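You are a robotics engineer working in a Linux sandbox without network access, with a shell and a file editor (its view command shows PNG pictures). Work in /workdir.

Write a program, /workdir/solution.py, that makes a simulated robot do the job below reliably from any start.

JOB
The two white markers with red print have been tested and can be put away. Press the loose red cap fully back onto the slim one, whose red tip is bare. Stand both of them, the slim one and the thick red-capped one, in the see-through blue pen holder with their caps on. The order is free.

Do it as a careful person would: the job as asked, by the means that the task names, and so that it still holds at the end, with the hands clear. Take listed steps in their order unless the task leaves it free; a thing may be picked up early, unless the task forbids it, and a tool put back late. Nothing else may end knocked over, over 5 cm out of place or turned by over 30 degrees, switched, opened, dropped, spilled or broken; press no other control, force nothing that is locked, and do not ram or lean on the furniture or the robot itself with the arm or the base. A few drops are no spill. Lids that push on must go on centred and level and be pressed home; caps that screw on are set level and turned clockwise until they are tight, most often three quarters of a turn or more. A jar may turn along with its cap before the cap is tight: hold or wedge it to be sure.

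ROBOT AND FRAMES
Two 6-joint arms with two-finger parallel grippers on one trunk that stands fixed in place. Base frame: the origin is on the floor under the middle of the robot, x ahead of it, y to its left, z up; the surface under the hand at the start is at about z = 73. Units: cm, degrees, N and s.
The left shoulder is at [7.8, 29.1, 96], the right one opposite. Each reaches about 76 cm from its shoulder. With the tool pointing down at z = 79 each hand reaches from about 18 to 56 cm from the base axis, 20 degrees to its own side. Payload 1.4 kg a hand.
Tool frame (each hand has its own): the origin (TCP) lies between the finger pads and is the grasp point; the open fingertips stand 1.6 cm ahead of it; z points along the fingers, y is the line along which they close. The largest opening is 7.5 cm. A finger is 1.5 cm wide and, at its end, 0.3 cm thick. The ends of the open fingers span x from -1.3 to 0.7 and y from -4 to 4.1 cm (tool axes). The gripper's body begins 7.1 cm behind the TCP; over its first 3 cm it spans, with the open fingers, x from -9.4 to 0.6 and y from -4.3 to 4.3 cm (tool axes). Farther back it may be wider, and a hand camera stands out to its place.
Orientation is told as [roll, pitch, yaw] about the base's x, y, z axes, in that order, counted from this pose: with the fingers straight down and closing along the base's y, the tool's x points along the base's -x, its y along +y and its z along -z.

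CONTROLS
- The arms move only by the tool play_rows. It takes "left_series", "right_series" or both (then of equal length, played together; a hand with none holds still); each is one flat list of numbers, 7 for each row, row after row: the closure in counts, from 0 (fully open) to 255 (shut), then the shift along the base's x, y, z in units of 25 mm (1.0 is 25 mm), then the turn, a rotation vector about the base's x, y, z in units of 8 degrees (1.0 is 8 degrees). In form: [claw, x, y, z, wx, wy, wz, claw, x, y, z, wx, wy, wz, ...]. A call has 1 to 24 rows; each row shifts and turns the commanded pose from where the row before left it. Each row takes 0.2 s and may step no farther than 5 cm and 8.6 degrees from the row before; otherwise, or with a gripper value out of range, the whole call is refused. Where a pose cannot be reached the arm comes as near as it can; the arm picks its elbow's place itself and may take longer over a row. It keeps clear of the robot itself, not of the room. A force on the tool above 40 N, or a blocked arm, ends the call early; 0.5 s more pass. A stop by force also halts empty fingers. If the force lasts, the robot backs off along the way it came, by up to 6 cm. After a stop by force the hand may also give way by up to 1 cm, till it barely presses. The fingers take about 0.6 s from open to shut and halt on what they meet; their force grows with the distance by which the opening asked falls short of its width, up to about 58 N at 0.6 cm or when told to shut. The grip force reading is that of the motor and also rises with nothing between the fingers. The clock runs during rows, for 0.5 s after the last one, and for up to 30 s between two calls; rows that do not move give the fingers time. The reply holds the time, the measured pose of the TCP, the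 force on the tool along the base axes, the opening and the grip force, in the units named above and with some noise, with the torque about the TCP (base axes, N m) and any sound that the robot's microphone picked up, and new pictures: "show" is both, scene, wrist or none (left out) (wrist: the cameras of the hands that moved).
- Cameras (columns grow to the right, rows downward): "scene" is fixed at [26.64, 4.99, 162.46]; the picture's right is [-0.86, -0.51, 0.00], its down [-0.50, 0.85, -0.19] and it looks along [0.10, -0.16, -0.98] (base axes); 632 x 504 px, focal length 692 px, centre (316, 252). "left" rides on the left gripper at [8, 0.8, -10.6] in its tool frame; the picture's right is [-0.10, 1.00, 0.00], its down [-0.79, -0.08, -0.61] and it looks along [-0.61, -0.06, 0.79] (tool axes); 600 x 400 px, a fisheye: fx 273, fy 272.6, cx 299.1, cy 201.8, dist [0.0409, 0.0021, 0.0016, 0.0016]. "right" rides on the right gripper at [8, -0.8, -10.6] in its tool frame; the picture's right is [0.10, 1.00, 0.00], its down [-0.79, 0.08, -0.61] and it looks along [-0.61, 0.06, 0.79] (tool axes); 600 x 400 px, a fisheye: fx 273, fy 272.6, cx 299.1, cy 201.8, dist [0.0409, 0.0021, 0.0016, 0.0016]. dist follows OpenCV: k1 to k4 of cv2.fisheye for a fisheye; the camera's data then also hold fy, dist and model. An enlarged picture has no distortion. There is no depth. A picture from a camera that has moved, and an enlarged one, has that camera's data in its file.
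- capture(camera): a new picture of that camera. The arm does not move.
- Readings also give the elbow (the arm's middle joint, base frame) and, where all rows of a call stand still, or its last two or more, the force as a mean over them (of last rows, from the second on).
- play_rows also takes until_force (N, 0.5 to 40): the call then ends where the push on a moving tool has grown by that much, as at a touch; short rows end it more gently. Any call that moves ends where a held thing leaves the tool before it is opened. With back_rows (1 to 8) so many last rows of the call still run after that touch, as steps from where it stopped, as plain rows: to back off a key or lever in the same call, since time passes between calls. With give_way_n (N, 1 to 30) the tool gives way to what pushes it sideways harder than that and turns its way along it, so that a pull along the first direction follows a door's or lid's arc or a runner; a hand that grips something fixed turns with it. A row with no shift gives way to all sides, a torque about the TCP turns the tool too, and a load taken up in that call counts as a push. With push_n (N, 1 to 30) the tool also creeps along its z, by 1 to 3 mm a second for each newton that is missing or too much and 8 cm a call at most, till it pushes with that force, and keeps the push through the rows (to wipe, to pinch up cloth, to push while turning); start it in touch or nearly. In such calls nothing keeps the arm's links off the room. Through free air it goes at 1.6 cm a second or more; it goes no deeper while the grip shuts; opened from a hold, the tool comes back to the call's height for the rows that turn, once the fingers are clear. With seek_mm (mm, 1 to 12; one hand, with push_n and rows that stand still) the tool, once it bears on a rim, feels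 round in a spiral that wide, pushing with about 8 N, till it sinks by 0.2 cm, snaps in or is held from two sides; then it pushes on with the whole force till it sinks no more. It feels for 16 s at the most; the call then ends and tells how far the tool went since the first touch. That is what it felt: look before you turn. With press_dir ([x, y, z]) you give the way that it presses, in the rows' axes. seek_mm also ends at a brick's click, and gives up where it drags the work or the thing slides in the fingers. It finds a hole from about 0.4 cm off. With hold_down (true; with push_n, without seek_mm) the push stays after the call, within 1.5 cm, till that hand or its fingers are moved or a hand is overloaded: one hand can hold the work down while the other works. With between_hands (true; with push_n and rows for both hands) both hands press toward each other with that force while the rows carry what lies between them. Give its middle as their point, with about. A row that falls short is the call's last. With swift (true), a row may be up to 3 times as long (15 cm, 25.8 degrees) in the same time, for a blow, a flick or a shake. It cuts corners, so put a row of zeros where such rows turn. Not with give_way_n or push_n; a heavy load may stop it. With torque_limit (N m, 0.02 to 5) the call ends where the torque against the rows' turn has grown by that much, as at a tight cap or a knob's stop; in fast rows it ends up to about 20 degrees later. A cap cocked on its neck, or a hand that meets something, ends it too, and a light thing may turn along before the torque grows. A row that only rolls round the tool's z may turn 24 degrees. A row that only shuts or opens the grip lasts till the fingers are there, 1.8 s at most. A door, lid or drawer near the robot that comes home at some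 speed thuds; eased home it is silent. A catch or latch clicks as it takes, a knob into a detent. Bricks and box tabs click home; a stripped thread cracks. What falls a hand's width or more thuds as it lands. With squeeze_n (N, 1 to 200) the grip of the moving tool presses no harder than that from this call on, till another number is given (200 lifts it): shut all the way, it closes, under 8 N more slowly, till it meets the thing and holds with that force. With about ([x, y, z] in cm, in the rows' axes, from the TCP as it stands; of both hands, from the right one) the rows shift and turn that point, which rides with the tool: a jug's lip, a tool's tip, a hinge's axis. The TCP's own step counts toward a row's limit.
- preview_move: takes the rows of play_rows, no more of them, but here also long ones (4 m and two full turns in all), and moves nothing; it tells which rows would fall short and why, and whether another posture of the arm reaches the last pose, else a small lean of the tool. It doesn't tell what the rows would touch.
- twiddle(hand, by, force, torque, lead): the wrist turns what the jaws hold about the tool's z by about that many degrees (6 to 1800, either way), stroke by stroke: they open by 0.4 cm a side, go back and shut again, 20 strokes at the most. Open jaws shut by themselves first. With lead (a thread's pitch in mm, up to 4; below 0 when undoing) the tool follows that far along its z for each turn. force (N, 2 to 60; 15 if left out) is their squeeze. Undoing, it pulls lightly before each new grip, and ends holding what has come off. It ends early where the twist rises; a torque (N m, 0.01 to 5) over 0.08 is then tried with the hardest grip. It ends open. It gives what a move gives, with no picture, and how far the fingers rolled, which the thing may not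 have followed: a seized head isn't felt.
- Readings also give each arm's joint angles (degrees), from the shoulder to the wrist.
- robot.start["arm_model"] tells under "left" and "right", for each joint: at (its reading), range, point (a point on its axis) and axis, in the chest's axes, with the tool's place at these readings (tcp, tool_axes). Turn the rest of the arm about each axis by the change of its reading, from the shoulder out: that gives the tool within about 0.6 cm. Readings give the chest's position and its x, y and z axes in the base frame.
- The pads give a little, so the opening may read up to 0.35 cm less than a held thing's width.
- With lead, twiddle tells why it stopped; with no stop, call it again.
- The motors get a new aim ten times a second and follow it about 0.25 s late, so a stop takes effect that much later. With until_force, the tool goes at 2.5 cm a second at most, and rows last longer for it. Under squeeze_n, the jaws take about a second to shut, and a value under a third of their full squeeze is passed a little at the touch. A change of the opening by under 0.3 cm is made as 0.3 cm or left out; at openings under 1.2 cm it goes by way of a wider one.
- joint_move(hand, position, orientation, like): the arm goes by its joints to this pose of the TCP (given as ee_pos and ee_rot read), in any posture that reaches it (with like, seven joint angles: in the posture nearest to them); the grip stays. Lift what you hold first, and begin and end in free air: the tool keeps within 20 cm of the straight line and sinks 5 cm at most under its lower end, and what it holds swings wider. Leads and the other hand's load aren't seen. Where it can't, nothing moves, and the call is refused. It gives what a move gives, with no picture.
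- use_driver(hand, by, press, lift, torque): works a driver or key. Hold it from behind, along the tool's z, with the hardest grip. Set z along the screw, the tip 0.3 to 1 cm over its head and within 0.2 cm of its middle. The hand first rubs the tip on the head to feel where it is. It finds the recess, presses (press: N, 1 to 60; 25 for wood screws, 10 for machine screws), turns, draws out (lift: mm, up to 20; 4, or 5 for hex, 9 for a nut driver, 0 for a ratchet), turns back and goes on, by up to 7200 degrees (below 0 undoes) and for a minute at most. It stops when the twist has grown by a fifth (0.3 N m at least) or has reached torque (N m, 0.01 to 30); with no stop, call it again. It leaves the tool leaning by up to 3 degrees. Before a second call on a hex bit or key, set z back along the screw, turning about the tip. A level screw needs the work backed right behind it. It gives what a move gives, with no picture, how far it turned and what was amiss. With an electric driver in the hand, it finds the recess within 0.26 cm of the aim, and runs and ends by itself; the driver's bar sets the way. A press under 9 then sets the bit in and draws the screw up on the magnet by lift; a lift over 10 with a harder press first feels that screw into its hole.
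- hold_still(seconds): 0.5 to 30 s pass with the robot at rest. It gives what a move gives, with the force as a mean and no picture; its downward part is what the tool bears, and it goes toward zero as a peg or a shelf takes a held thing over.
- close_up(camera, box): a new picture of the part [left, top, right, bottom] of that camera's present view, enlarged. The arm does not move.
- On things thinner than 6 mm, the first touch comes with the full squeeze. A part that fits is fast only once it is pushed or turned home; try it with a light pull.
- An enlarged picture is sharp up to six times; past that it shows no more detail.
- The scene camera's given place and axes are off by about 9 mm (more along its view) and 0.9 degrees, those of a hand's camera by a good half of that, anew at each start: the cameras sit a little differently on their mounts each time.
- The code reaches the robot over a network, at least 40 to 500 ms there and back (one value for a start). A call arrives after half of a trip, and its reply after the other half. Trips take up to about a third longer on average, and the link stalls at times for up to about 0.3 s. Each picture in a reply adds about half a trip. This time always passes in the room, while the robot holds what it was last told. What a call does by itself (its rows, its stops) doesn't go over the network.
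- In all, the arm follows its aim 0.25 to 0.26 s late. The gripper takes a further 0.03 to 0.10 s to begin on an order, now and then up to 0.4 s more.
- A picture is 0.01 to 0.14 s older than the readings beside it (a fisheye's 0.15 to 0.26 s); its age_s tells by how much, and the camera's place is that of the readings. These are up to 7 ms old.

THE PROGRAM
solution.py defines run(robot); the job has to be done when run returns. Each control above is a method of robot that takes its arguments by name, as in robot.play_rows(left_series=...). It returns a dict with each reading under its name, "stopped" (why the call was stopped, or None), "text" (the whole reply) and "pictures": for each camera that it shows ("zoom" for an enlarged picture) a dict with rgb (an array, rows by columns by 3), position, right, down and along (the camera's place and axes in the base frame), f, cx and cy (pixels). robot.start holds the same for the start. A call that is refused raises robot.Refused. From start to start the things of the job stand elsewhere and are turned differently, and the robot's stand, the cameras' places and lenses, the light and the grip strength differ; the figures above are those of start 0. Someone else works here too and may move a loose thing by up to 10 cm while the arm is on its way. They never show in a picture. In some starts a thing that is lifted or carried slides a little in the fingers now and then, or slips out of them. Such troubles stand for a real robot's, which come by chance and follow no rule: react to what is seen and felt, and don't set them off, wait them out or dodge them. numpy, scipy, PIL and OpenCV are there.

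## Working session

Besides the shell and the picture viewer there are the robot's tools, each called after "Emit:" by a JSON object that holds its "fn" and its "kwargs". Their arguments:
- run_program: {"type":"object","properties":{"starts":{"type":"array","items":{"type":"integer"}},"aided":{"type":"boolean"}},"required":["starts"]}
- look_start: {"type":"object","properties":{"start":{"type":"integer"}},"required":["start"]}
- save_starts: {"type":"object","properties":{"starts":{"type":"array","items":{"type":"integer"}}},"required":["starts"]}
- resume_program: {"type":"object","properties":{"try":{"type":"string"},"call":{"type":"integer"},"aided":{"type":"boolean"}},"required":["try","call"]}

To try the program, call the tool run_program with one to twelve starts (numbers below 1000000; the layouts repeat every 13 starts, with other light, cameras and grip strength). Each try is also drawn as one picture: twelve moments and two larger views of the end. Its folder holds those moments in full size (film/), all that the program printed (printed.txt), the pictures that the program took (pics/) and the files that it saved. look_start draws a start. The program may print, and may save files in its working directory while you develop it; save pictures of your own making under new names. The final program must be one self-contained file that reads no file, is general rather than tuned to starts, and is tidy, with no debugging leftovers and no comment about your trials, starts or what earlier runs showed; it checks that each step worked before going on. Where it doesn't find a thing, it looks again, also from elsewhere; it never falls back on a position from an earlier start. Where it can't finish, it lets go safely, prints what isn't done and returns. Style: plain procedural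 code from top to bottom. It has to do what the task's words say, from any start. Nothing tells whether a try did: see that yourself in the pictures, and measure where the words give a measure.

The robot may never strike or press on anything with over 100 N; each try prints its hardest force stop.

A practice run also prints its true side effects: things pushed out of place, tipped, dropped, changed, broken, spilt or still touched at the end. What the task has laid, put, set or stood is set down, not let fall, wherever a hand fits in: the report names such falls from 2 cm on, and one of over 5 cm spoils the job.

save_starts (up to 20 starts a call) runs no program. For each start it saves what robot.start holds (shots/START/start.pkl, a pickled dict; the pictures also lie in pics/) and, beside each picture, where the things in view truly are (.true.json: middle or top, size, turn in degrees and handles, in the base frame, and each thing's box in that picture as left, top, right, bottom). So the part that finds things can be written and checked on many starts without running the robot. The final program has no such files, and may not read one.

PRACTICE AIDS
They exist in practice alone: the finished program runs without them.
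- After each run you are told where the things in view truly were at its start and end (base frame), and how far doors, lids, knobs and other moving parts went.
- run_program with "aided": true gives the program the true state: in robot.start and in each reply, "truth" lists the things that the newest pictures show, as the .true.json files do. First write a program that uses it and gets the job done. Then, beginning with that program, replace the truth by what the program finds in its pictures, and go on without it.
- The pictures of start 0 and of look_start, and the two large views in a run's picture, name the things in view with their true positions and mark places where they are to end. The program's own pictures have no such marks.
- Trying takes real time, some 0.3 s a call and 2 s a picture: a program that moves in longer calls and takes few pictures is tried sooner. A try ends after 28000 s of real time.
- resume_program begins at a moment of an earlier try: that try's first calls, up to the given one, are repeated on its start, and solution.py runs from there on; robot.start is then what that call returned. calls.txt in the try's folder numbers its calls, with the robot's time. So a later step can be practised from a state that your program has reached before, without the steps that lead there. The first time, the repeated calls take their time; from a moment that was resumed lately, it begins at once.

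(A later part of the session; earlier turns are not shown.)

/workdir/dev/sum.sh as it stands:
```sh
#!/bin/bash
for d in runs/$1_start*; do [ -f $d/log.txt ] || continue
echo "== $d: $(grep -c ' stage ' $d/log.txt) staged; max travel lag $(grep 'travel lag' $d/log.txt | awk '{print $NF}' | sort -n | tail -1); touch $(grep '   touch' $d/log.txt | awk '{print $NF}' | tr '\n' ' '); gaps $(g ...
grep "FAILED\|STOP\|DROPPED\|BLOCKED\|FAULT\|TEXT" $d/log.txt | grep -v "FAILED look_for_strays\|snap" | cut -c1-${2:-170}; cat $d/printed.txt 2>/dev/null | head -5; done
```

```bash
cd /workdir; dev/sum.sh 029; cat dev/log.sh; ls runs/029_start605
```

```text
== runs/029_start600: 2 staged; max travel lag 0.68; touch 0.29 0.15 0.14 0.12 0.21 0.26 ; gaps 1.52 1.79 1.29 1.13 1.13 1.4 1.4 ; off 0.2 ; sights 8; part 1 1 ; seat 0.61 9.07 
[364|239] STOP stopped in row 7 (right hand): the held thing left the tool; the commanded pose is now the measured one
[364|239] TEXT [stopped in row 7 (right hand): the held thing left the tool; the commanded pose is now the measured one]
[364|239] DROPPED right
[364|239] FAILED store_marker (slim,)
== runs/029_start601: 2 staged; max travel lag 1.58; touch 0.29 0.04 0.38 0.26 -0.05 ; gaps 1.51 1.71 1.36 1.13 1.13 1.39 ; off 0.17 ; sights 11; part 1 1 ; seat 0.62 9.15 
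== runs/029_start602: 1 staged; max travel lag 1.36; touch 0.38 0.15 0.17 0.07 ; gaps 1.52 1.66 1.29 1.11 1.41 ; off 0.11 ; sights 8; part 1 1 ; seat 0.90 9.23 
== runs/029_start603: 1 staged; max travel lag 1.42; touch -0.18 -0.01 0.06 0.1 -0.07 ; gaps 1.52 1.78 1.62 1.3 1.13 1.3 ; off 0.05 ; sights 5; part 1 1 1 ; seat 0.91 9.26 
[68|51] STOP stopped in row 5 (right hand): the held thing left the tool; the commanded pose is now the measured one
[68|51] TEXT [stopped in row 5 (right hand): the held thing left the tool; the commanded pose is now the measured one]
[68|51] DROPPED right
[68|51] FAILED store_marker (thick,)
== runs/029_start605: 1 staged; max travel lag 0.81; touch 0.35 0.16 0.19 0.23 0.0 -0.02 ; gaps 1.53 1.77 1.62 1.65 1.26 1.17 1.41 ; off 0.19 ; sights 6; part 1 1 ; seat 0.59 9.27 
[60|51] STOP stopped in row 5 (left hand): the held thing left the tool; the commanded pose is now the measured one
[60|51] TEXT [stopped in row 5 (left hand): the held thing left the tool; the commanded pose is now the measured one]
[60|51] DROPPED left
[60|51] FAILED store_marker (thick,)
[81|72] STOP stopped in row 1 (left hand): the held thing left the tool; the commanded pose is now the measured one
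[81|72] TEXT [stopped in row 1 (left hand): the held thing left the tool; the commanded pose is now the measured one]
[81|72] DROPPED left
[81|72] FAILED store_marker (thick,)
[333|280] FAILED store_marker (slim,)
[333|283] FAILED store_marker (slim,)
[333|286] FAILED store_marker (slim,)
[333|289] FAILED store_marker (slim,)
[333|292] FAILED store_marker (slim,)
[333|295] FAILED store_marker (slim,)
Not done: the slim marker does not stand in the holder.
== runs/029_start606: 2 staged; max travel lag 0.78; touch 0.2 0.03 -0.2 0.09 0.35 0.18 ; gaps 1.51 1.66 1.58 1.26 1.15 1.12 1.4 ; off 0.12 ; sights 8; part 1 1 ; seat 0.62 9.18 
[58|51] STOP stopped in row 5 (left hand): the held thing left the tool; the commanded pose is now the measured one
[58|51] TEXT [stopped in row 5 (left hand): the held thing left the tool; the commanded pose is now the measured one]
[58|51] DROPPED left
[58|51] FAILED store_marker (thick,)
== runs/029_start607: 4 staged; max travel lag 0.87; touch 0.26 0.08 0.35 0.44 0.58 0.06 0.08 0.31 0.29 0.28 0.13 ; gaps 1.53 1.77 1.53 1.6 1.22 1.12 1.43 1.53 1.6 1.63 1.67 1.67 ; off 0.18 ; sights 7; part 1 1 ; seat 0.66 9.1 
[68|58] STOP stopped in row 6 (left hand): the held thing left the tool; the commanded pose is now the measured one
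[68|58] TEXT [stopped in row 6 (left hand): the held thing left the tool; the commanded pose is now the measured one]
[68|58] DROPPED left
[68|58] FAILED store_marker (thick,)
[133|114] FAILED store_marker (thick,)
[142|121] FAILED store_marker (thick,)
[150|128] FAILED store_marker (thick,)
[160|135] FAILED store_marker (thick,)
[169|142] FAILED store_marker (thick,)
[442|361] STOP stopped in row 5 (left hand): the held thing left the tool; the commanded pose is now the measured one
[442|361] TEXT [stopped in row 5 (left hand): the held thing left the tool; the commanded pose is now the measured one]
[442|361] DROPPED left
[442|361] FAILED store_marker (thick,)
[501|408] STOP stopped in row 5 (right hand): the held thing left the tool; the commanded pose is now the measured one
[501|408] TEXT [stopped in row 5 (right hand): the held thing left the tool; the commanded pose is now the measured one]
[501|408] DROPPED right
[501|408] FAILED store_marker (thick,)
== runs/029_start608: 2 staged; max travel lag 1.36; touch 0.25 0.08 -0.77 0.24 -0.08 ; gaps 1.51 1.73 1.27 1.15 1.14 1.43 ; off 0.21 ; sights 7; part 1 1 ; seat 0.62 9.2 
== runs/029_start609: 3 staged; max travel lag 1.24; touch 0.55 0.21 0.17 0.22 0.0 0.25 ; gaps 1.53 4.02 4.02 4.02 4.03 4.02 4.0 1.27 1.15 1.15 1.43 1.6 1.76 ; off 0.13 ; sights 8; part 1 1 ; seat 0.65 9.25 
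[54|42] BLOCKED steer 4.58
[58|45] FAILED store_marker (thick,)
[71|56] BLOCKED steer 4.49
[75|59] FAILED store_marker (thick,)
[87|70] BLOCKED steer 4.12
[91|73] FAILED store_marker (thick,)
[106|86] BLOCKED steer 3.02
[110|89] FAILED store_marker (thick,)
[122|100] BLOCKED steer 4.6
[127|103] FAILED store_marker (thick,)
[139|114] BLOCKED steer 3.74
[143|117] FAILED store_marker (thick,)
[245|192] TEXT [the right forearm leant on something, up to 4 N]
[246|193] TEXT [the right forearm leant on something, up to 6 N]
[247|194] TEXT [the right forearm leant on something, up to 5 N]
[252|195] TEXT [the right forearm leant on something, up to 6 N]
[255|198] TEXT [the right forearm leant on something, up to 6 N]
[256|199] TEXT [the right forearm leant on something, up to 6 N]
[258|202] TEXT [the right forearm leant on something, up to 6 N]
[260|203] TEXT [the right forearm leant on something, up to 6 N]
[261|204] TEXT [the right forearm leant on something, up to 6 N]
[263|207] TEXT [the right forearm leant on something, up to 6 N]
[264|208] TEXT [the right forearm leant on something, up to 6 N]
[265|209] TEXT [the right forearm leant on something, up to 6 N]
[267|210] TEXT [the right forearm leant on something, up to 6 N]
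[269|213] TEXT [the right forearm leant on something, up to 6 N]
[270|214] TEXT [the right forearm leant on something, up to 6 N]
[271|215] TEXT [the right forearm leant on something, up to 6 N]
[274|218] TEXT [the right forearm leant on something, up to 6 N]
[275|219] TEXT [the right forearm leant on something, up to 7 N]
[276|220] TEXT [the right forearm leant on something, up to 6 N]
[277|221] TEXT [the right forearm leant on something, up to 6 N]
[279|224] TEXT [the right forearm leant on something, up to 6 N]
[280|225] TEXT [the right forearm leant on something, up to 6 N]
[282|228] TEXT [the right forearm leant on something, up to 6 N]
[283|229] TEXT [the right forearm leant on something, up to 6 N]
[284|230] TEXT [the right forearm leant on something, up to 6 N]
[287|233] TEXT [the right forearm leant on something, up to 6 N]
[288|234] TEXT [the right forearm leant on something, up to 6 N]
[289|235] TEXT [the right forearm leant on something, up to 6 N]
[291|238] TEXT [the right forearm leant on something, up to 6 N]
[292|239] TEXT [the right forearm leant on something, up to 7 N]
[293|240] TEXT [the right forearm leant on something, up to 7 N]
[294|241] TEXT [the right forearm leant on something, up to 7 N]
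[298|243] TEXT [the right forearm leant on something, up to 7 N]
[299|244] TEXT [the right forearm leant on something, up to 6 N]
[301|245] TEXT [the right forearm leant on something, up to 6 N]
[305|246] TEXT [the right forearm leant on something, up to 6 N]
[313|248] TEXT [the right forearm leant on something, up to 6 N]
== runs/029_start610: 2 staged; max travel lag 1.08; touch 0.18 0.03 -0.06 0.02 0.0 ; gaps 1.51 1.66 1.28 1.15 1.13 1.3 ; off 0.09 ; sights 7; part 1 1 ; seat 0.86 9.21 
== runs/029_start611: 1 staged; max travel lag 1.01; touch 0.49 -0.02 0.45 0.07 ; gaps 1.5 1.6 1.26 1.12 1.4 ; off 0.12 ; sights 9; part 1 1 1 ; seat 0.57 9.2 
[89|64] FAILED store_marker (thick,)
== runs/029_start612: 2 staged; max travel lag 1.12; touch 0.14 0.03 0.29 0.06 -0.0 ; gaps 1.54 1.66 1.28 1.15 1.15 1.25 ; off 0.18 ; sights 9; part 1 1 ; seat 0.72 9.21 
#!/bin/bash
f=$(ls runs/$1/log.txt runs/$1/*/log.txt runs/$1/printed.txt 2>/dev/null | head -1)
grep -v "steer\|KEYS\|stops so far: ., the hardest at .. N.$\|find scene\|   holder {\| seam \| watch \|travel" $f | sed 's/name: //g; s/, score: 1.0//g; s/axis: //g; s/foot: //g; s/[()]//g; s/  */ /g' | cut -c1-${2:-200}
arg_001.pkl
arg_002.pkl
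arg_003.pkl
arg_004.pkl
arg_005.pkl
arg_006.pkl
arg_007.pkl
arg_008.pkl
arg_009.pkl
arg_010.pkl
arg_011.pkl
arg_012.pkl
arg_013.pkl
arg_014.pkl
arg_015.pkl
arg_016.pkl
arg_017.pkl
arg_018.pkl
arg_019.pkl
arg_020.pkl
arg_021.pkl
arg_022.pkl
arg_023.pkl
arg_024.pkl
arg_025.pkl
arg_026.pkl
arg_027.pkl
arg_028.pkl
arg_029.pkl
arg_030.pkl
arg_031.pkl
arg_032.pkl
arg_033.pkl
arg_034.pkl
arg_035.pkl
arg_036.pkl
arg_037.pkl
arg_038.pkl
arg_039.pkl
arg_040.pkl
arg_041.pkl
arg_042.pkl
arg_043.pkl
arg_044.pkl
arg_045.pkl
arg_046.pkl
arg_047.pkl
arg_048.pkl
arg_049.pkl
arg_050.pkl
arg_051.pkl
arg_052.pkl
arg_053.pkl
arg_054.pkl
arg_055.pkl
arg_056.pkl
arg_057.pkl
arg_058.pkl
arg_059.pkl
arg_060.pkl
arg_061.pkl
arg_062.pkl
arg_063.pkl
arg_064.pkl
arg_065.pkl
arg_066.pkl
arg_067.pkl
arg_068.pkl
arg_069.pkl
arg_070.pkl
arg_071.pkl
arg_072.pkl
arg_073.pkl
arg_074.pkl
arg_075.pkl
arg_076.pkl
arg_077.pkl
arg_078.pkl
arg_079.pkl
arg_080.pkl
arg_081.pkl
arg_082.pkl
arg_083.pkl
arg_084.pkl
arg_085.pkl
arg_086.pkl
arg_087.pkl
arg_088.pkl
arg_089.pkl
arg_090.pkl
arg_091.pkl
arg_092.pkl
arg_093.pkl
arg_094.pkl
arg_095.pkl
arg_096.pkl
arg_097.pkl
arg_098.pkl
arg_099.pkl
arg_100.pkl
arg_101.pkl
arg_102.pkl
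arg_103.pkl
arg_104.pkl
arg_105.pkl
arg_106.pkl
arg_107.pkl
calls.txt
film
film.png
fit_001_holder.jpg
fit_002_thick.jpg
fit_003_bare.jpg
fit_004_cap.jpg
fit_005_thick.jpg
fit_006_thick.jpg
fit_007_thick.jpg
fit_008_holder.jpg
fit_009_thick.jpg
fit_010_bare.jpg
fit_011_cap.jpg
fit_012_thick.jpg
fit_013_thick.jpg
fit_014_holder.jpg
fit_015_thick.jpg
fit_016_bare.jpg
fit_017_cap.jpg
fit_018_thick.jpg
fit_019_thick.jpg
fit_020_thick.jpg
fit_021_holder.jpg
fit_022_thick.jpg
fit_023_bare.jpg
fit_024_cap.jpg
fit_025_thick.jpg
fit_026_thick.jpg
fit_027_thick.jpg
fit_028_thick.jpg
fit_029_holder.jpg
fit_030_thick.jpg
fit_031_thick.jpg
fit_032_holder.jpg
fit_033_thick.jpg
fit_034_thick.jpg
fit_035_holder.jpg
fit_036_thick.jpg
fit_037_thick.jpg
fit_038_thick.jpg
fit_039_holder.jpg
fit_040_bare.jpg
fit_041_cap.jpg
fit_042_cap.jpg
fit_043_cap.jpg
fit_044_cap.jpg
fit_045_cap.jpg
fit_046_bare.jpg
fit_047_bare.jpg
fit_048_bare.jpg
fit_049_bare.jpg
fit_050_cap.jpg
fit_051_bare.jpg
fit_052_bare.jpg
fit_053_cap.jpg
fit_054_bare.jpg
fit_055_cap.jpg
fit_056_bare.jpg
fit_057_cap.jpg
fit_058_bare.jpg
fit_059_cap.jpg
fit_060_bare.jpg
fit_061_cap.jpg
fit_062_bare.jpg
fit_063_cap.jpg
fit_064_bare.jpg
fit_065_cap.jpg
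fit_066_bare.jpg
fit_067_cap.jpg
fit_068_cap.jpg
fit_069_bare.jpg
fit_070_cap.jpg
fit_071_cap.jpg
fit_072_bare.jpg
fit_073_cap.jpg
fit_074_cap.jpg
fit_075_holder.jpg
fit_076_slim.jpg
fit_077_slim.jpg
fit_078_slim.jpg
fit_079_slim.jpg
fit_080_slim.jpg
fit_081_holder.jpg
fit_082_slim.jpg
fit_083_slim.jpg
fit_084_holder.jpg
fit_085_slim.jpg
fit_086_slim.jpg
fit_087_holder.jpg
fit_088_slim.jpg
fit_089_slim.jpg
fit_090_slim.jpg
fit_091_holder.jpg
fit_092_thick.jpg
fit_093_slim.jpg
fit_094_holder.jpg
fit_095_slim.jpg
fit_096_holder.jpg
fit_097_slim.jpg
fit_098_holder.jpg
fit_099_slim.jpg
fit_100_holder.jpg
fit_101_slim.jpg
fit_102_holder.jpg
fit_103_slim.jpg
fit_104_holder.jpg
fit_105_slim.jpg
fit_106_holder.jpg
fit_107_slim.jpg
log.txt
pics
printed.txt
solution.py
state_098_insert.pkl
state_171_align.pkl
state_245_insert.pkl
```

```bash
cd /workdir; wc -l src/*.py; cat src/a_base.py src/dbg.py src/c_motion.py
```

```text
  125 src/a_base.py
  364 src/b_vision.py
  361 src/c_motion.py
  160 src/d_look.py
   68 src/dbg.py
  187 src/e_plan.py
  389 src/f_job.py
   63 src/g_run.py
 1717 total
"""Cap the slim red marker, then stand it and the thick red marker in the blue pen holder."""
import cv2
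import numpy as np
from scipy.spatial.transform import Rotation

UP = np.array([0.0, 0.0, 1.0])
DOWN = np.diag([-1.0, 1.0, -1.0])
HANDS = ("left", "right")
JOINTS = [0, 1, 3, 4, 5, 6]
SLACK = np.array([0.4, 1.0, 0.9, 0.8, 0.4, 0.3])  # degrees of aim that friction takes from a joint that turns back
STIFFNESS = np.array([80.0, 80.0, 80.0, 10.0, 10.0, 10.0])  # of the joints, N m per radian
DESK = 73.0
PLATE_EDGE, PLATE_TOP = 18.5, 85.0  # the plate that the arms stand on, with room to spare
RIGHT_LIMIT = -41.5  # the hands stay left of this, off the wall
HOLDER_RADIUS, RIM, HOLDER_FLOOR = 4.45, DESK + 10.9, DESK + 0.4
SPOKES, SPOKE_LENGTH = np.array([0.0, 90.0, 174.3, 264.7]), 4.2  # the top edges of the holder's dividers
CAP_LENGTH, CLIP = 4.3, 1.3  # the pocket clip begins this far from the cap's mouth
CLEAR, SHOULDER, NECK, NIB = 8.7, 9.3, 10.5, 12.7  # slim marker, cm from its butt; CLEAR is just past the fingers

# Round things as pieces (from, to, radius at from, radius at to, colour), butt or mouth first.
RED, PALE, EITHER = 0, 1, 2
SLIM_BODY = [(0.0, 0.45, 0.57, 0.57, PALE), (0.45, 8.7, 0.65, 0.65, EITHER), (8.7, SHOULDER, 0.65, 0.65, PALE)]
SHAPES = {
    "bare": SLIM_BODY + [(SHOULDER, 9.7, 0.47, 0.47, PALE), (9.7, 9.95, 0.52, 0.52, PALE), (9.95, NECK, 0.47, 0.47, PALE),
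                         (NECK, 11.3, 0.47, 0.31, PALE), (11.3, 11.83, 0.31, 0.3, PALE), (11.83, NIB, 0.14, 0.1, RED)],
    "slim": SLIM_BODY + [(SHOULDER, SHOULDER + CAP_LENGTH, 0.69, 0.635, RED)],
    "thick": [(0.0, 0.6, 0.77, 0.77, PALE), (0.6, 3.0, 0.84, 0.84, EITHER), (3.0, 9.4, 0.84, 0.84, PALE),
              (9.4, 13.85, 0.89, 0.825, RED)],
    "cap": [(0.0, CAP_LENGTH, 0.69, 0.635, RED)],
}
LENGTH = {name: pieces[-1][1] for name, pieces in SHAPES.items()}
RADIUS = {"bare": 0.65, "slim": 0.65, "thick": 0.85, "cap": 0.66}

# The edge of a fully open finger as the hand's camera sees it, in the tool frame.
FINGER = np.array([(0.85, 5.73, -4.81), (0.9, 4.32, -1.61), (0.88, 3.88, 1.03), (0.72, 3.68, 1.21),
                   (-0.25, 3.63, 1.04), (-1.99, 3.67, -0.86), (-4.0, 3.78, -3.32)])

# How well an outline has to fit a picture, from 0 to 1.
SURE, FOUND, SEEN, AS_EXPECTED, PARTLY_HIDDEN = 0.7, 0.6, 0.45, 0.3, 0.22

ROUNDS, TRIES = 2, 6  # through the whole job, and for each step in a round

state = {}


# ---------------------------------------------------------------- geometry

def unit(v):
    v = np.asarray(v, float)
    return v / (np.linalg.norm(v, axis=-1, keepdims=True) + 1e-12)


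def turn(axis, degrees):
    return Rotation.from_rotvec(unit(axis) * np.radians(degrees)).as_matrix()


def turn_vector(R):
    return np.degrees(Rotation.from_matrix(R).as_rotvec())


def heading(degrees):
    a = np.radians(degrees)
    return np.stack([np.cos(a), np.sin(a), np.zeros_like(a)], -1)


def azimuth(v):
    return float(np.degrees(np.arctan2(v[1], v[0])))


def angle(a, b):
    return float(np.degrees(np.arccos(np.clip(unit(a) @ unit(b), -1, 1))))


def across(v, axis):
    """The part of v that is square to the unit vector axis."""
    return v - axis * np.sum(v * axis, -1, keepdims=True)


def frame(axis, normal):
    """Columns: the axis, the normal made square to it, and the third direction."""
    normal = unit(across(np.asarray(normal, float), axis))
    return np.c_[axis, normal, np.cross(axis, normal)]


def aligning(a, b):
    """The least rotation that takes direction a to direction b."""
    return turn(np.cross(a, b) + 1e-12, angle(a, b))


def ramp(v, low, high):
    return np.clip((v - low) / (high - low), 0, 1)


def segment_distance(points, a, b):
    t = np.clip((points - a) @ (b - a) / ((b - a) @ (b - a) + 1e-9), 0, 1)
    return np.linalg.norm(points - a - t[..., None] * (b - a), axis=-1)


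def make_thing(name, foot, axis, score=1.0):
    return {"name": name, "foot": np.array(foot, float), "axis": unit(axis), "score": score}


def along(thing, s):
    return thing["foot"] + thing["axis"] * s


def middle(thing):
    return along(thing, LENGTH[thing["name"]] / 2)


def ends(thing):
    return [thing["foot"], along(thing, LENGTH[thing["name"]])]


def stands(thing):
    return abs(thing["axis"][2]) > 0.7


def to_base(thing, pose):
    return dict(thing, foot=pose[0] + pose[1] @ thing["foot"], axis=pose[1] @ thing["axis"])


def to_tool(thing, pose):
    return dict(thing, foot=pose[1].T @ (thing["foot"] - pose[0]), axis=pose[1].T @ thing["axis"])


np.set_printoptions(precision=2, suppress=True, linewidth=200)
import re
VERBOSE = [0]
FITDIR = [""]
def debug(*a):
    with open("log.txt" if not FITDIR[0] else "/dev/stdout", "a") as f:
        print(f"[{state['reply']['time']:.0f}|{state.get('calls', 0)}]", *[np.round(x, 2) if isinstance(x, (float, np.floating)) else re.sub(r"(\d\.\d\d)\d+", r"\1", re.sub(r"np.float64|array|'|\n *", "", str(x))) for x in a], file=f)
def debug_count(reply=None):
    state["calls"] = state.get("calls", 0) + 1
    if reply is not None:
        state["truth"] = reply.get("truth", [])
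def debug_reply(hand, r):
    debug_count()
    if r["stopped"]:
        debug("STOP", r["stopped"])
    if state["calls"] == 1:
        debug("KEYS", list(r))
    extra = [l for l in r["text"].split("\n") if not l.startswith(("time", "left_", "right_", "stops so far", "chest", "left joints", "right joints"))]
    if extra:
        debug("TEXT", extra)
    if VERBOSE[0]:
        p, R = hand_pose(hand); pc, Rc = state["aim"][hand]
        debug("   ", hand, p, "lag", p - pc, turn_vector(R @ Rc.T), "F", np.array(r[hand + "_ft_force"]), "gap", r[hand + "_finger_gap"])
def debug_verbose(v):
    VERBOSE[0] = v
def show(t):
    return t and f"{t['name']} mid {middle(t)} axis {t['axis']} score {t['score']:.2f}"
def debug_fit(view, things, tag):
    im = np.ascontiguousarray(view["rgb"][:, :, ::-1]).copy()
    im = np.clip(im.astype(float) * min(2.0, 130 / view["level"]), 0, 255).astype(np.uint8)
    for t in things:
        if "top" in t:
            pts = t["top"] + cross_marks() @ (aligning(UP, t["axis"]) @ turn(UP, t["spin"])).T
        else:
            pr = outline(t["name"], 0.3)
            c = t["foot"] + pr[:, :1] * t["axis"]; d = unit(c - view["position"]); n = unit(np.cross(t["axis"], d)); f = np.cross(t["axis"], n)
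            away = np.where((pr[:, 5] > 0) | (pr[:, 3] * (d @ t["axis"]) > 0), 1, -1)
            pts = c + pr[:, 1:2] * (pr[:, 2:3] * n + (np.abs(pr[:, 3]) * away)[:, None] * f)
        for u, v in project(view, pts):
            if abs(u) < 5000 and abs(v) < 5000:
                cv2.circle(im, (int(u * 16), int(v * 16)), 18, (0, 255, 0), -1, cv2.LINE_AA, 4)
    n = FITDIR[1] = FITDIR[1] + 1
    cv2.putText(im, f"{n} c{state.get('calls', 0)} " + tag + " " + " ".join(f"{t['score']:.2f}" for t in things), (5, im.shape[0] - 8), 0, 0.8, (0, 255, 255), 2)
    cv2.imwrite(f"{FITDIR[0]}fit_{n:03d}_{tag}.jpg", im)
FITDIR.append(0)
def debug_truth(*names):
    short = {"red ink permanent marker": "thick", "red ink slim permanent marker": "slim", "slim permanent marker cap": "cap", "pen holder": "holder"}
    out = [f"{short[t['name']]} {t['centre']} y{t['yaw']:.0f} t{t['tilt']}" for t in state.get("truth", []) if t["name"] in short and any(n in t["name"] for n in names) and "centre" in t and (t["centre"][0] < 58.5 or "cap" not in t["name"])]
    if out:
        debug("TRUTH", "; ".join(out))
def debug_save(tag, **more):
    import pickle
    keep = {k: v for k, v in state.items() if k not in ("robot", "view", "reply", "truth")}
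    pickle.dump(dict(keep, **more), open(f"state_{state.get('calls', 0):03d}_{tag}.pkl", "wb"))

EDGES = [None]
def debug_edges(*a):
    EDGES[0] = a

def debug_args(view, *a):
    import pickle
    if not FITDIR[0]:
        pickle.dump((np.array(view["position"]), float(view["cx"]), float(view["f"]), int(view["rgb"][::7, ::7].astype(int).sum()), a), open(f"arg_{FITDIR[1] + 1:03d}.pkl", "wb"))
def debug_steer(hand, pose, start):
    if VERBOSE[0] >= 0:
        p, R = hand_pose(hand)
        debug("      steer", hand[0], "by", pose[0] - start[0], "off", p - pose[0], round(float(np.linalg.norm(turn_vector(R @ pose[1].T))), 1), "lag", state["aim"][hand][0] - p, "w", np.round(np.diff(state["slack"][hand], axis=0)[0], 1), "Fz", state["reply"][hand + "_ft_force"][2])

# ---------------------------------------------------------------- the arms

PAD = np.array([-0.3, 0.0, 1.0])  # tool frame: where the fingertips hold a round thing
OPENING = 4.0  # of the fingers, to take a thing or let it go
SAG = 1.5  # a hand may hang this much lower than it reads
BLOCKED = 3.0  # a hand that trails its aim by more than this is held up


def link_angles(arm, pose):
    """The six angles of the arm's links for a pose of the tool; NaN out of reach."""
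    p, R = pose
    wrist = p + R @ arm["wrist"] - arm["base"]
    bearing = np.arctan2(wrist[1], wrist[0])
    out = np.array([np.cos(bearing), np.sin(bearing), 0.0])
    z = R[:, 2]
    pitch = np.arctan2(z @ out, z[2]) % (2 * np.pi)
    upper, fore, last = arm["links"]
    r, h = wrist @ out - arm["shoulder"] - last * np.sin(pitch), wrist[2] - last * np.cos(pitch)
    d = np.hypot(r, h)
    if not abs(upper - fore) < d < upper + fore:
        return np.full(6, np.nan)
    shoulder = np.arctan2(r, h) - np.arccos((upper ** 2 + d ** 2 - fore ** 2) / (2 * upper * d))
    elbow = np.pi - np.arccos((upper ** 2 + fore ** 2 - d ** 2) / (2 * upper * fore))
    unrolled = out * np.cos(pitch) - UP * np.sin(pitch)
    swing = np.arcsin(np.clip(z[1] * out[0] - z[0] * out[1], -1, 1))
    roll = np.arctan2(-unrolled @ R[:, 1], unrolled @ R[:, 0])
    return np.degrees([bearing, shoulder, elbow, pitch - shoulder - elbow, swing, roll])


def make_arm(start, hand):
    model = start["arm_model"][hand]
    chest, origin = np.array(start["chest axes"]).T, np.array(start["chest position"])
    points = np.array(model["point"])[JOINTS] @ chest.T + origin
    axes = unit(np.array(model["axis"])[JOINTS] @ chest.T)
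    pose = chest @ model["tcp"] + origin, Rotation.from_matrix(chest @ np.array(model["tool_axes"]).T).as_matrix()
    wrist, z = points[5] + axes[5] * ((points[4] - points[5]) @ axes[5]), pose[1][:, 2]
    arm = {"at": np.array(model["at"])[JOINTS], "range": np.array(model["range"])[JOINTS], "points": points,
           "axes": axes, "pose": pose, "wrist": pose[1].T @ (wrist - pose[0]),
           "base": np.r_[points[0, :2], points[1, 2]], "shoulder": np.linalg.norm((points[1] - points[0])[:2]),
           "links": np.linalg.norm(np.diff([points[1], points[2], points[3], wrist], axis=0), axis=1),
           "sign": np.sign([axes[0, 2], 1, 1, 1, axes[4] @ np.cross(z, axes[1]), axes[5] @ z])}
    arm["zero"] = arm["at"] - arm["sign"] * link_angles(arm, pose)
    return arm


def joints_for(hand, pose):
    arm = state["arm"][hand]
    return arm["zero"] + arm["sign"] * link_angles(arm, pose)


def chain(hand, joints):
    """The tool's pose at these joint angles, and each joint's place and axis."""
    arm = state["arm"][hand]
    turns = Rotation.from_rotvec(arm["axes"] * np.radians(joints - arm["at"])[:, None]).as_matrix()
    R, t, points, axes = np.eye(3), np.zeros(3), [], []
    for point, axis, Q in zip(arm["points"], arm["axes"], turns):
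        points.append(R @ point + t)
        axes.append(R @ axis)
        R, t = R @ Q, t + R @ (point - Q @ point)
    return (R @ arm["pose"][0] + t, R @ arm["pose"][1]), np.array(points), np.array(axes)


def joint_margin(hand, pose):
    """Degrees to the nearest joint limit. An almost straight elbow counts for less, since it has little reach to give."""
    joints, limits = joints_for(hand, pose), state["arm"][hand]["range"]
    margins = np.r_[joints - limits[:, 0], limits[:, 1] - joints, ((joints[2] - limits[2, 0]) / 12) ** 2 - 4]
    return -99.0 if np.isnan(margins).any() else float(margins.min())


def hand_pose(hand):
    reply = state["reply"]
    R = Rotation.from_euler("xyz", reply[hand + "_ee_rot"], degrees=True).as_matrix() @ DOWN
    return np.array(reply[hand + "_ee_pos"], float), R


def joint_lag(hand):
    """By how much each joint's aim leads the joint."""
    return joints_for(hand, state["aim"][hand]) - joints_for(hand, hand_pose(hand))


def nudged(hand, pose, degrees):
    """The pose with each joint turned on by so much."""
    joints = joints_for(hand, pose)
    if np.isnan(joints).any():
        return pose
    (p0, R0), (p, R) = chain(hand, joints)[0], chain(hand, joints + degrees)[0]
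    return pose[0] + p - p0, R @ R0.T @ pose[1]


def finger_gap(hand):
    return float(state["reply"][hand + "_finger_gap"])


def in_hand(hand):
    """The held thing in the base frame."""
    return to_base(state["held"][hand], hand_pose(hand))


def raised(pose, height):
    return pose[0] + UP * height, pose[1]


def other_hand(hand):
    return HANDS[1 - HANDS.index(hand)]


# ---------------------------------------------------------------- keeping clear

def hand_spheres(gap, held=None):
    """The hand as spheres (x, y, z, radius) in the tool frame; the first two are the fingertips."""
    finger = [(-0.3, 1.0, 0.3), (0.0, -0.5, 0.5), (-1.2, -0.5, 0.5), (-0.1, -2.3, 0.75), (-2.6, -2.3, 0.6),
              (-0.4, -4.2, 1.05), (-2.6, -4.2, 1.0), (-4.8, -4.2, 0.9)] + [(x, -6.1, 1.3) for x in (-0.6, -3.1, -5.6, -8.1)]
    spheres = [(x, side * (gap / 2 + r), z, r) for x, z, r in finger for side in (-1, 1)]
    spheres += [(x, y, -8.4, 1.5) for x in (-0.8, -3.2, -5.6, -8.0) for y in (-2.9, 0, 2.9)]
    spheres += [(-4.4, 0, -12, 3.5), (-4.4, 0, -16.6, 5), (-4.4, 0, -23, 6), (2, 0, -12.5, 1.3), (5, 0, -12, 1.3), (8.6, 0, -11.4, 2.4)]
    if held:
        spheres += [(*along(held, s), RADIUS[held["name"]]) for s in np.linspace(0.5, LENGTH[held["name"]] - 0.5, 7)]
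    return np.array(spheres)


def placed_spheres(spheres, pose):
    return pose[0] + spheres[:, :3] @ pose[1].T, spheres[:, 3]


def arm_spheres(hand, pose, spheres):
    """The hand's spheres placed at a pose, with more for the forearm and the wrist."""
    points, radii = placed_spheres(spheres, pose)
    places = chain(hand, np.nan_to_num(joints_for(hand, pose)))[1]
    return np.r_[points, np.linspace(places[2], places[3], 5), places[4:5]], np.r_[radii, 7.5, 7.5, 7.5, 6.5, 5.5, 6.0]


def outside(out, over):
    """The distance to a block for points so far out from its side and over its top."""
    return np.where((out > 0) & (over > 0), np.hypot(out, over), np.maximum(out, over))


def clearance(points, radii, ignore=None):
    """The least distance from these spheres to the robot's plate, the wall, the holder and the job's things."""
    distances = [outside(points[:, 0] - PLATE_EDGE, points[:, 2] - PLATE_TOP), points[:, 1] - RIGHT_LIMIT]
    if state["holder"]:
        top = state["holder"]["top"]
        distances.append(outside(np.linalg.norm((points - top)[:, :2], axis=1) - HOLDER_RADIUS, points[:, 2] - RIM))
        for offset in state["stored"].values():
            distances.append(segment_distance(points, top + offset, top + offset + 1.7 * UP) - 2.0)
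    for name, thing in state["things"].items():
        if name != ignore:
            distances.append(segment_distance(points, *ends(thing)) - RADIUS[name])
    return float(np.min(np.array(distances) - radii))


def distance_between(first, second):
    """The least distance between two sets of placed spheres."""
    return float(np.min(np.linalg.norm(first[0][:, None] - second[0], axis=2) - first[1][:, None] - second[1]))


# ---------------------------------------------------------------- moving

def take_aim(hand):
    """Reckon the aim anew from where the hand is, as at the start and after a stop."""
    state["aim"][hand], state["slack"][hand] = hand_pose(hand), np.array([-SLACK, SLACK]) / 2


def trailing(hand):
    """How far the hand is from its aim."""
    return float(np.linalg.norm(state["aim"][hand][0] - hand_pose(hand)[0]))


def play(hand, poses, rest=0, **options):
    """Take the aim through these poses, a row for each. False if the arm stopped short or lost what it held."""
    rows, (p0, R0) = [], state["aim"][hand]
    for p, R in poses:
        rows.append([state["claw"][hand], *((p - p0) / 2.5), *(turn_vector(R @ R0.T) / 8)])
        p0, R0 = p, R
    rows += [[state["claw"][hand], 0, 0, 0, 0, 0, 0]] * rest
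    for i in range(0, len(rows), 24):
        series = [float(v) for row in rows[i:i + 24] for v in row]
        reply = state["reply"] = state["robot"].play_rows(**{hand + "_series": series}, **options)
        state["snapped"] |= "snap" in reply["text"]
        state["aim"][hand] = poses[min(i + 24, len(poses)) - 1] if poses else (p0, R0)
        debug_reply(hand, reply)
        dropped = [side for side in HANDS if state["held"][side] and finger_gap(side) < 0.6]
        for side in dropped:
            state["held"][side] = None
            debug("DROPPED", side)
        if reply["stopped"] or "out of reach" in reply["text"]:
            take_aim(hand)
            return False
        if dropped:
            return False
    return True


def line(start, end, step):
    """Poses along the straight line from start to end, at most step apart."""
    shift, swing = end[0] - start[0], turn_vector(end[1] @ start[1].T)
    n = int(max(np.linalg.norm(shift) / step, np.linalg.norm(swing) / 6)) + 1
    return [(start[0] + shift * i / n, Rotation.from_rotvec(np.radians(swing) * i / n).as_matrix() @ start[1])
            for i in range(1, n + 1)]


def relax(hand):
    """Stop pressing on what the hand touches."""
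    return play(hand, line(state["aim"][hand], nudged(hand, hand_pose(hand), state["slack"][hand].mean(0)), 1.0))


def steer(hand, pose, step=1.0):
    """Move the hand straight to the pose. False if it is out of reach or something is in the way.

    Friction holds a joint until its aim leads it by the slack, which differs between the two ways of turning.
    The slack is taken up first, and measured anew from how the joints followed."""
    start, lag, (low, high) = hand_pose(hand), joint_lag(hand), state["slack"][hand]
    before = joints_for(hand, start)
    way = joints_for(hand, pose) - before
    if np.isnan(way + lag).any():
        return False
    lead = np.where(way > 0.05, high, np.where(way < -0.05, low, np.clip(lag, low, high)))
    aims = line(state["aim"][hand], nudged(hand, start, lead), 3.0) if np.abs(lead - lag).max() > 0.3 else []
    if not play(hand, aims + [nudged(hand, stop, lead) for stop in line(start, pose, step)]):
        return False
    if trailing(hand) > BLOCKED:
        debug("BLOCKED steer", trailing(hand))
        relax(hand)
        return False
    moved, lag = joints_for(hand, hand_pose(hand)) - before, joint_lag(hand)
    state["slack"][hand] = np.array([np.fmin(np.where(moved < -0.1, lag, low), lag), np.fmax(np.where(moved > 0.1, lag, high), lag)])
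    debug_steer(hand, pose, start)
    return True


def settle(hand, pose, tolerance=0.15, tries=3):
    """Steer the hand till it is at the pose. False if something is in the way."""
    for _ in range(tries):
        p, R = hand_pose(hand)
        if np.linalg.norm(pose[0] - p) < tolerance and np.linalg.norm(turn_vector(pose[1] @ R.T)) < 8 * tolerance:
            break
        if not steer(hand, pose):
            return False
    return True


def rise(hand, height, step=1.5):
    return steer(hand, raised(hand_pose(hand), height), step)


def lower(hand, pose, beyond, axis=UP, step=0.4):
    """Go down the axis to the pose and at most `beyond` farther, till something bears the hand.

    Returns how far above the pose the hand came to rest; None if the arm was stopped."""
    height, held_up, free_slack = (hand_pose(hand)[0] - pose[0]) @ axis, 0.0, state["slack"][hand]
    while height > 0.15 - beyond and held_up < (1.1 if height < 0.6 else 1.8) * step:
        if not steer(hand, (pose[0] + max(height - step, -beyond) * axis, pose[1])):
            return None
        before, height = height, (hand_pose(hand)[0] - pose[0]) @ axis
        held_up = max(0.0, held_up + 0.7 * min(step, before + beyond) - max(0.0, before - height))
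        if held_up == 0:
            free_slack = state["slack"][hand]
    state["slack"][hand] = free_slack
    return float(height)


def push(hand, pose, point, force):
    """Aim so far beyond the pose that the hand, held up there, presses at the point with that force (N)."""
    _, places, axes = chain(hand, joints_for(hand, hand_pose(hand)))
    twist = np.degrees(np.cross(axes, (point - places) / 100) @ force / STIFFNESS)
    low, high = state["slack"][hand]
    return play(hand, line(state["aim"][hand], nudged(hand, pose, twist + low + (high - low) * ramp(twist, -0.3, 0.3)), 1.0))


def set_opening(hand, gap):
    """The fingers go to this opening with the hand's next move."""
    state["claw"][hand] = 255 * max(0.0, 1 - gap / 7.5)


def grip(hand, gap, squeeze=200):
    """Open the fingers to gap, or shut them with 0."""
    set_opening(hand, gap)
    play(hand, [], 2, squeeze_n=squeeze)


def joint_path(hand, poses):
    """Row-sized steps from pose to pose, even in the joints; None if one is out of reach."""
    path = []
    for a, b in zip(poses, poses[1:]):
        qa, qb = joints_for(hand, a), joints_for(hand, b)
        if np.isnan(qa + qb).any():
            return None
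        if np.abs(qb - qa).max() < 0.01:
            continue
        n = int(max(np.abs(qb - qa).max() / 9, np.linalg.norm(b[0] - a[0]) / 3.5)) + 1
        while True:
            leg = [chain(hand, qa + (qb - qa) * i / n)[0] for i in range(1, n)] + [b]
            if all(np.linalg.norm(d[0] - c[0]) < 3.8 and np.trace(d[1] @ c[1].T) > 1 + 2 * np.cos(np.radians(8.4))
                   for c, d in zip([a] + leg, leg)):
                break
            n += 1 + n // 10
        path += leg
    return path


def lifted(hand, pose, spheres, floor):
    """The pose raised till all of the hand is above floor, drawn toward the shoulder if reach needs it."""
    points, radii = placed_spheres(spheres, pose)
    p, R = raised(pose, max(0.0, floor - np.min(points[:, 2] - radii)))
    inward = unit(across(state["arm"][hand]["base"] - p, UP))
    options = [(p + inward * d, R) for d in (0, 2, 4, 7, 10, 14, -3, -6)]
    return next((o for o in options if joint_margin(hand, o) > 0), pose)


def parking_pose(hand):
    side = 1 if hand == "left" else -1
    place = [31.0, side * 24.0, 88.0] if state["held"][hand] else [25.0, side * 30.0, 95.0]
    return np.array(place), turn([0, 1, 0], -10) @ DOWN


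def travel(hand, goal):
    """Go to a pose over the things on the desk, by the shortest of a few ways that keeps clear."""
    if joint_margin(hand, goal) < 0:
        return False
    start, other = state["aim"][hand], other_hand(hand)
    spheres = hand_spheres(max(finger_gap(hand), 7.5 * (1 - state["claw"][hand] / 255)), state["held"][hand])
    neighbour = arm_spheres(other, hand_pose(other), hand_spheres(finger_gap(other), state["held"][other]))

    def room(pose):
        points, radii = placed_spheres(spheres, pose)
        return np.array([clearance(points - SAG * UP, radii), distance_between(arm_spheres(hand, pose, spheres), neighbour),
                         np.min(points[:, 2] - radii) - DESK - 6])

    wanted = np.minimum(3.0, np.minimum(room(start), room(goal)) - 0.3)
    best, best_room = None, -np.inf
    for floor, detour in [(9, 0), (13, 0), (18, 0), (24, 0), (18, 1)]:
        stops = [start, lifted(hand, start, spheres, DESK + floor)] + [raised(parking_pose(hand), 6)] * detour
        path = joint_path(hand, stops + [lifted(hand, goal, spheres, DESK + floor), goal])
        if path is not None:
            spare = min(np.min(room(pose) - wanted) for pose in [start] + path)
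            if spare > best_room:
                best, best_room = path, spare
            if spare >= 0:
                break
    debug("travel", hand, goal[0], "rows", best and len(best), "spare", best_room)
    if best_room < -1.5 or not play(hand, best):
        return False
    debug("   travel lag", trailing(hand))
    if trailing(hand) > BLOCKED:
        debug("BLOCKED travel", trailing(hand))
        play(hand, ([start] + best)[-2:-6:-1])
        take_aim(hand)
        return False
    if len(best) > 1:
        last_way = joints_for(hand, best[-1]) - joints_for(hand, best[-2])
        width = np.clip(np.diff(state["slack"][hand], axis=0)[0], 0.5 * SLACK, 2 * SLACK)
        state["slack"][hand] = np.nan_to_num(joint_lag(hand) + width * (np.array([[0], [1]]) - ramp(last_way, -0.5, 0.5)))
    return True


def park(hand):
    if not state["held"][hand]:
        set_opening(hand, max(OPENING, finger_gap(hand)))
    if np.linalg.norm(state["aim"][hand][0] - parking_pose(hand)[0]) > 1 and not travel(hand, parking_pose(hand)):
        rise(hand, 5)
        travel(hand, parking_pose(hand))
```

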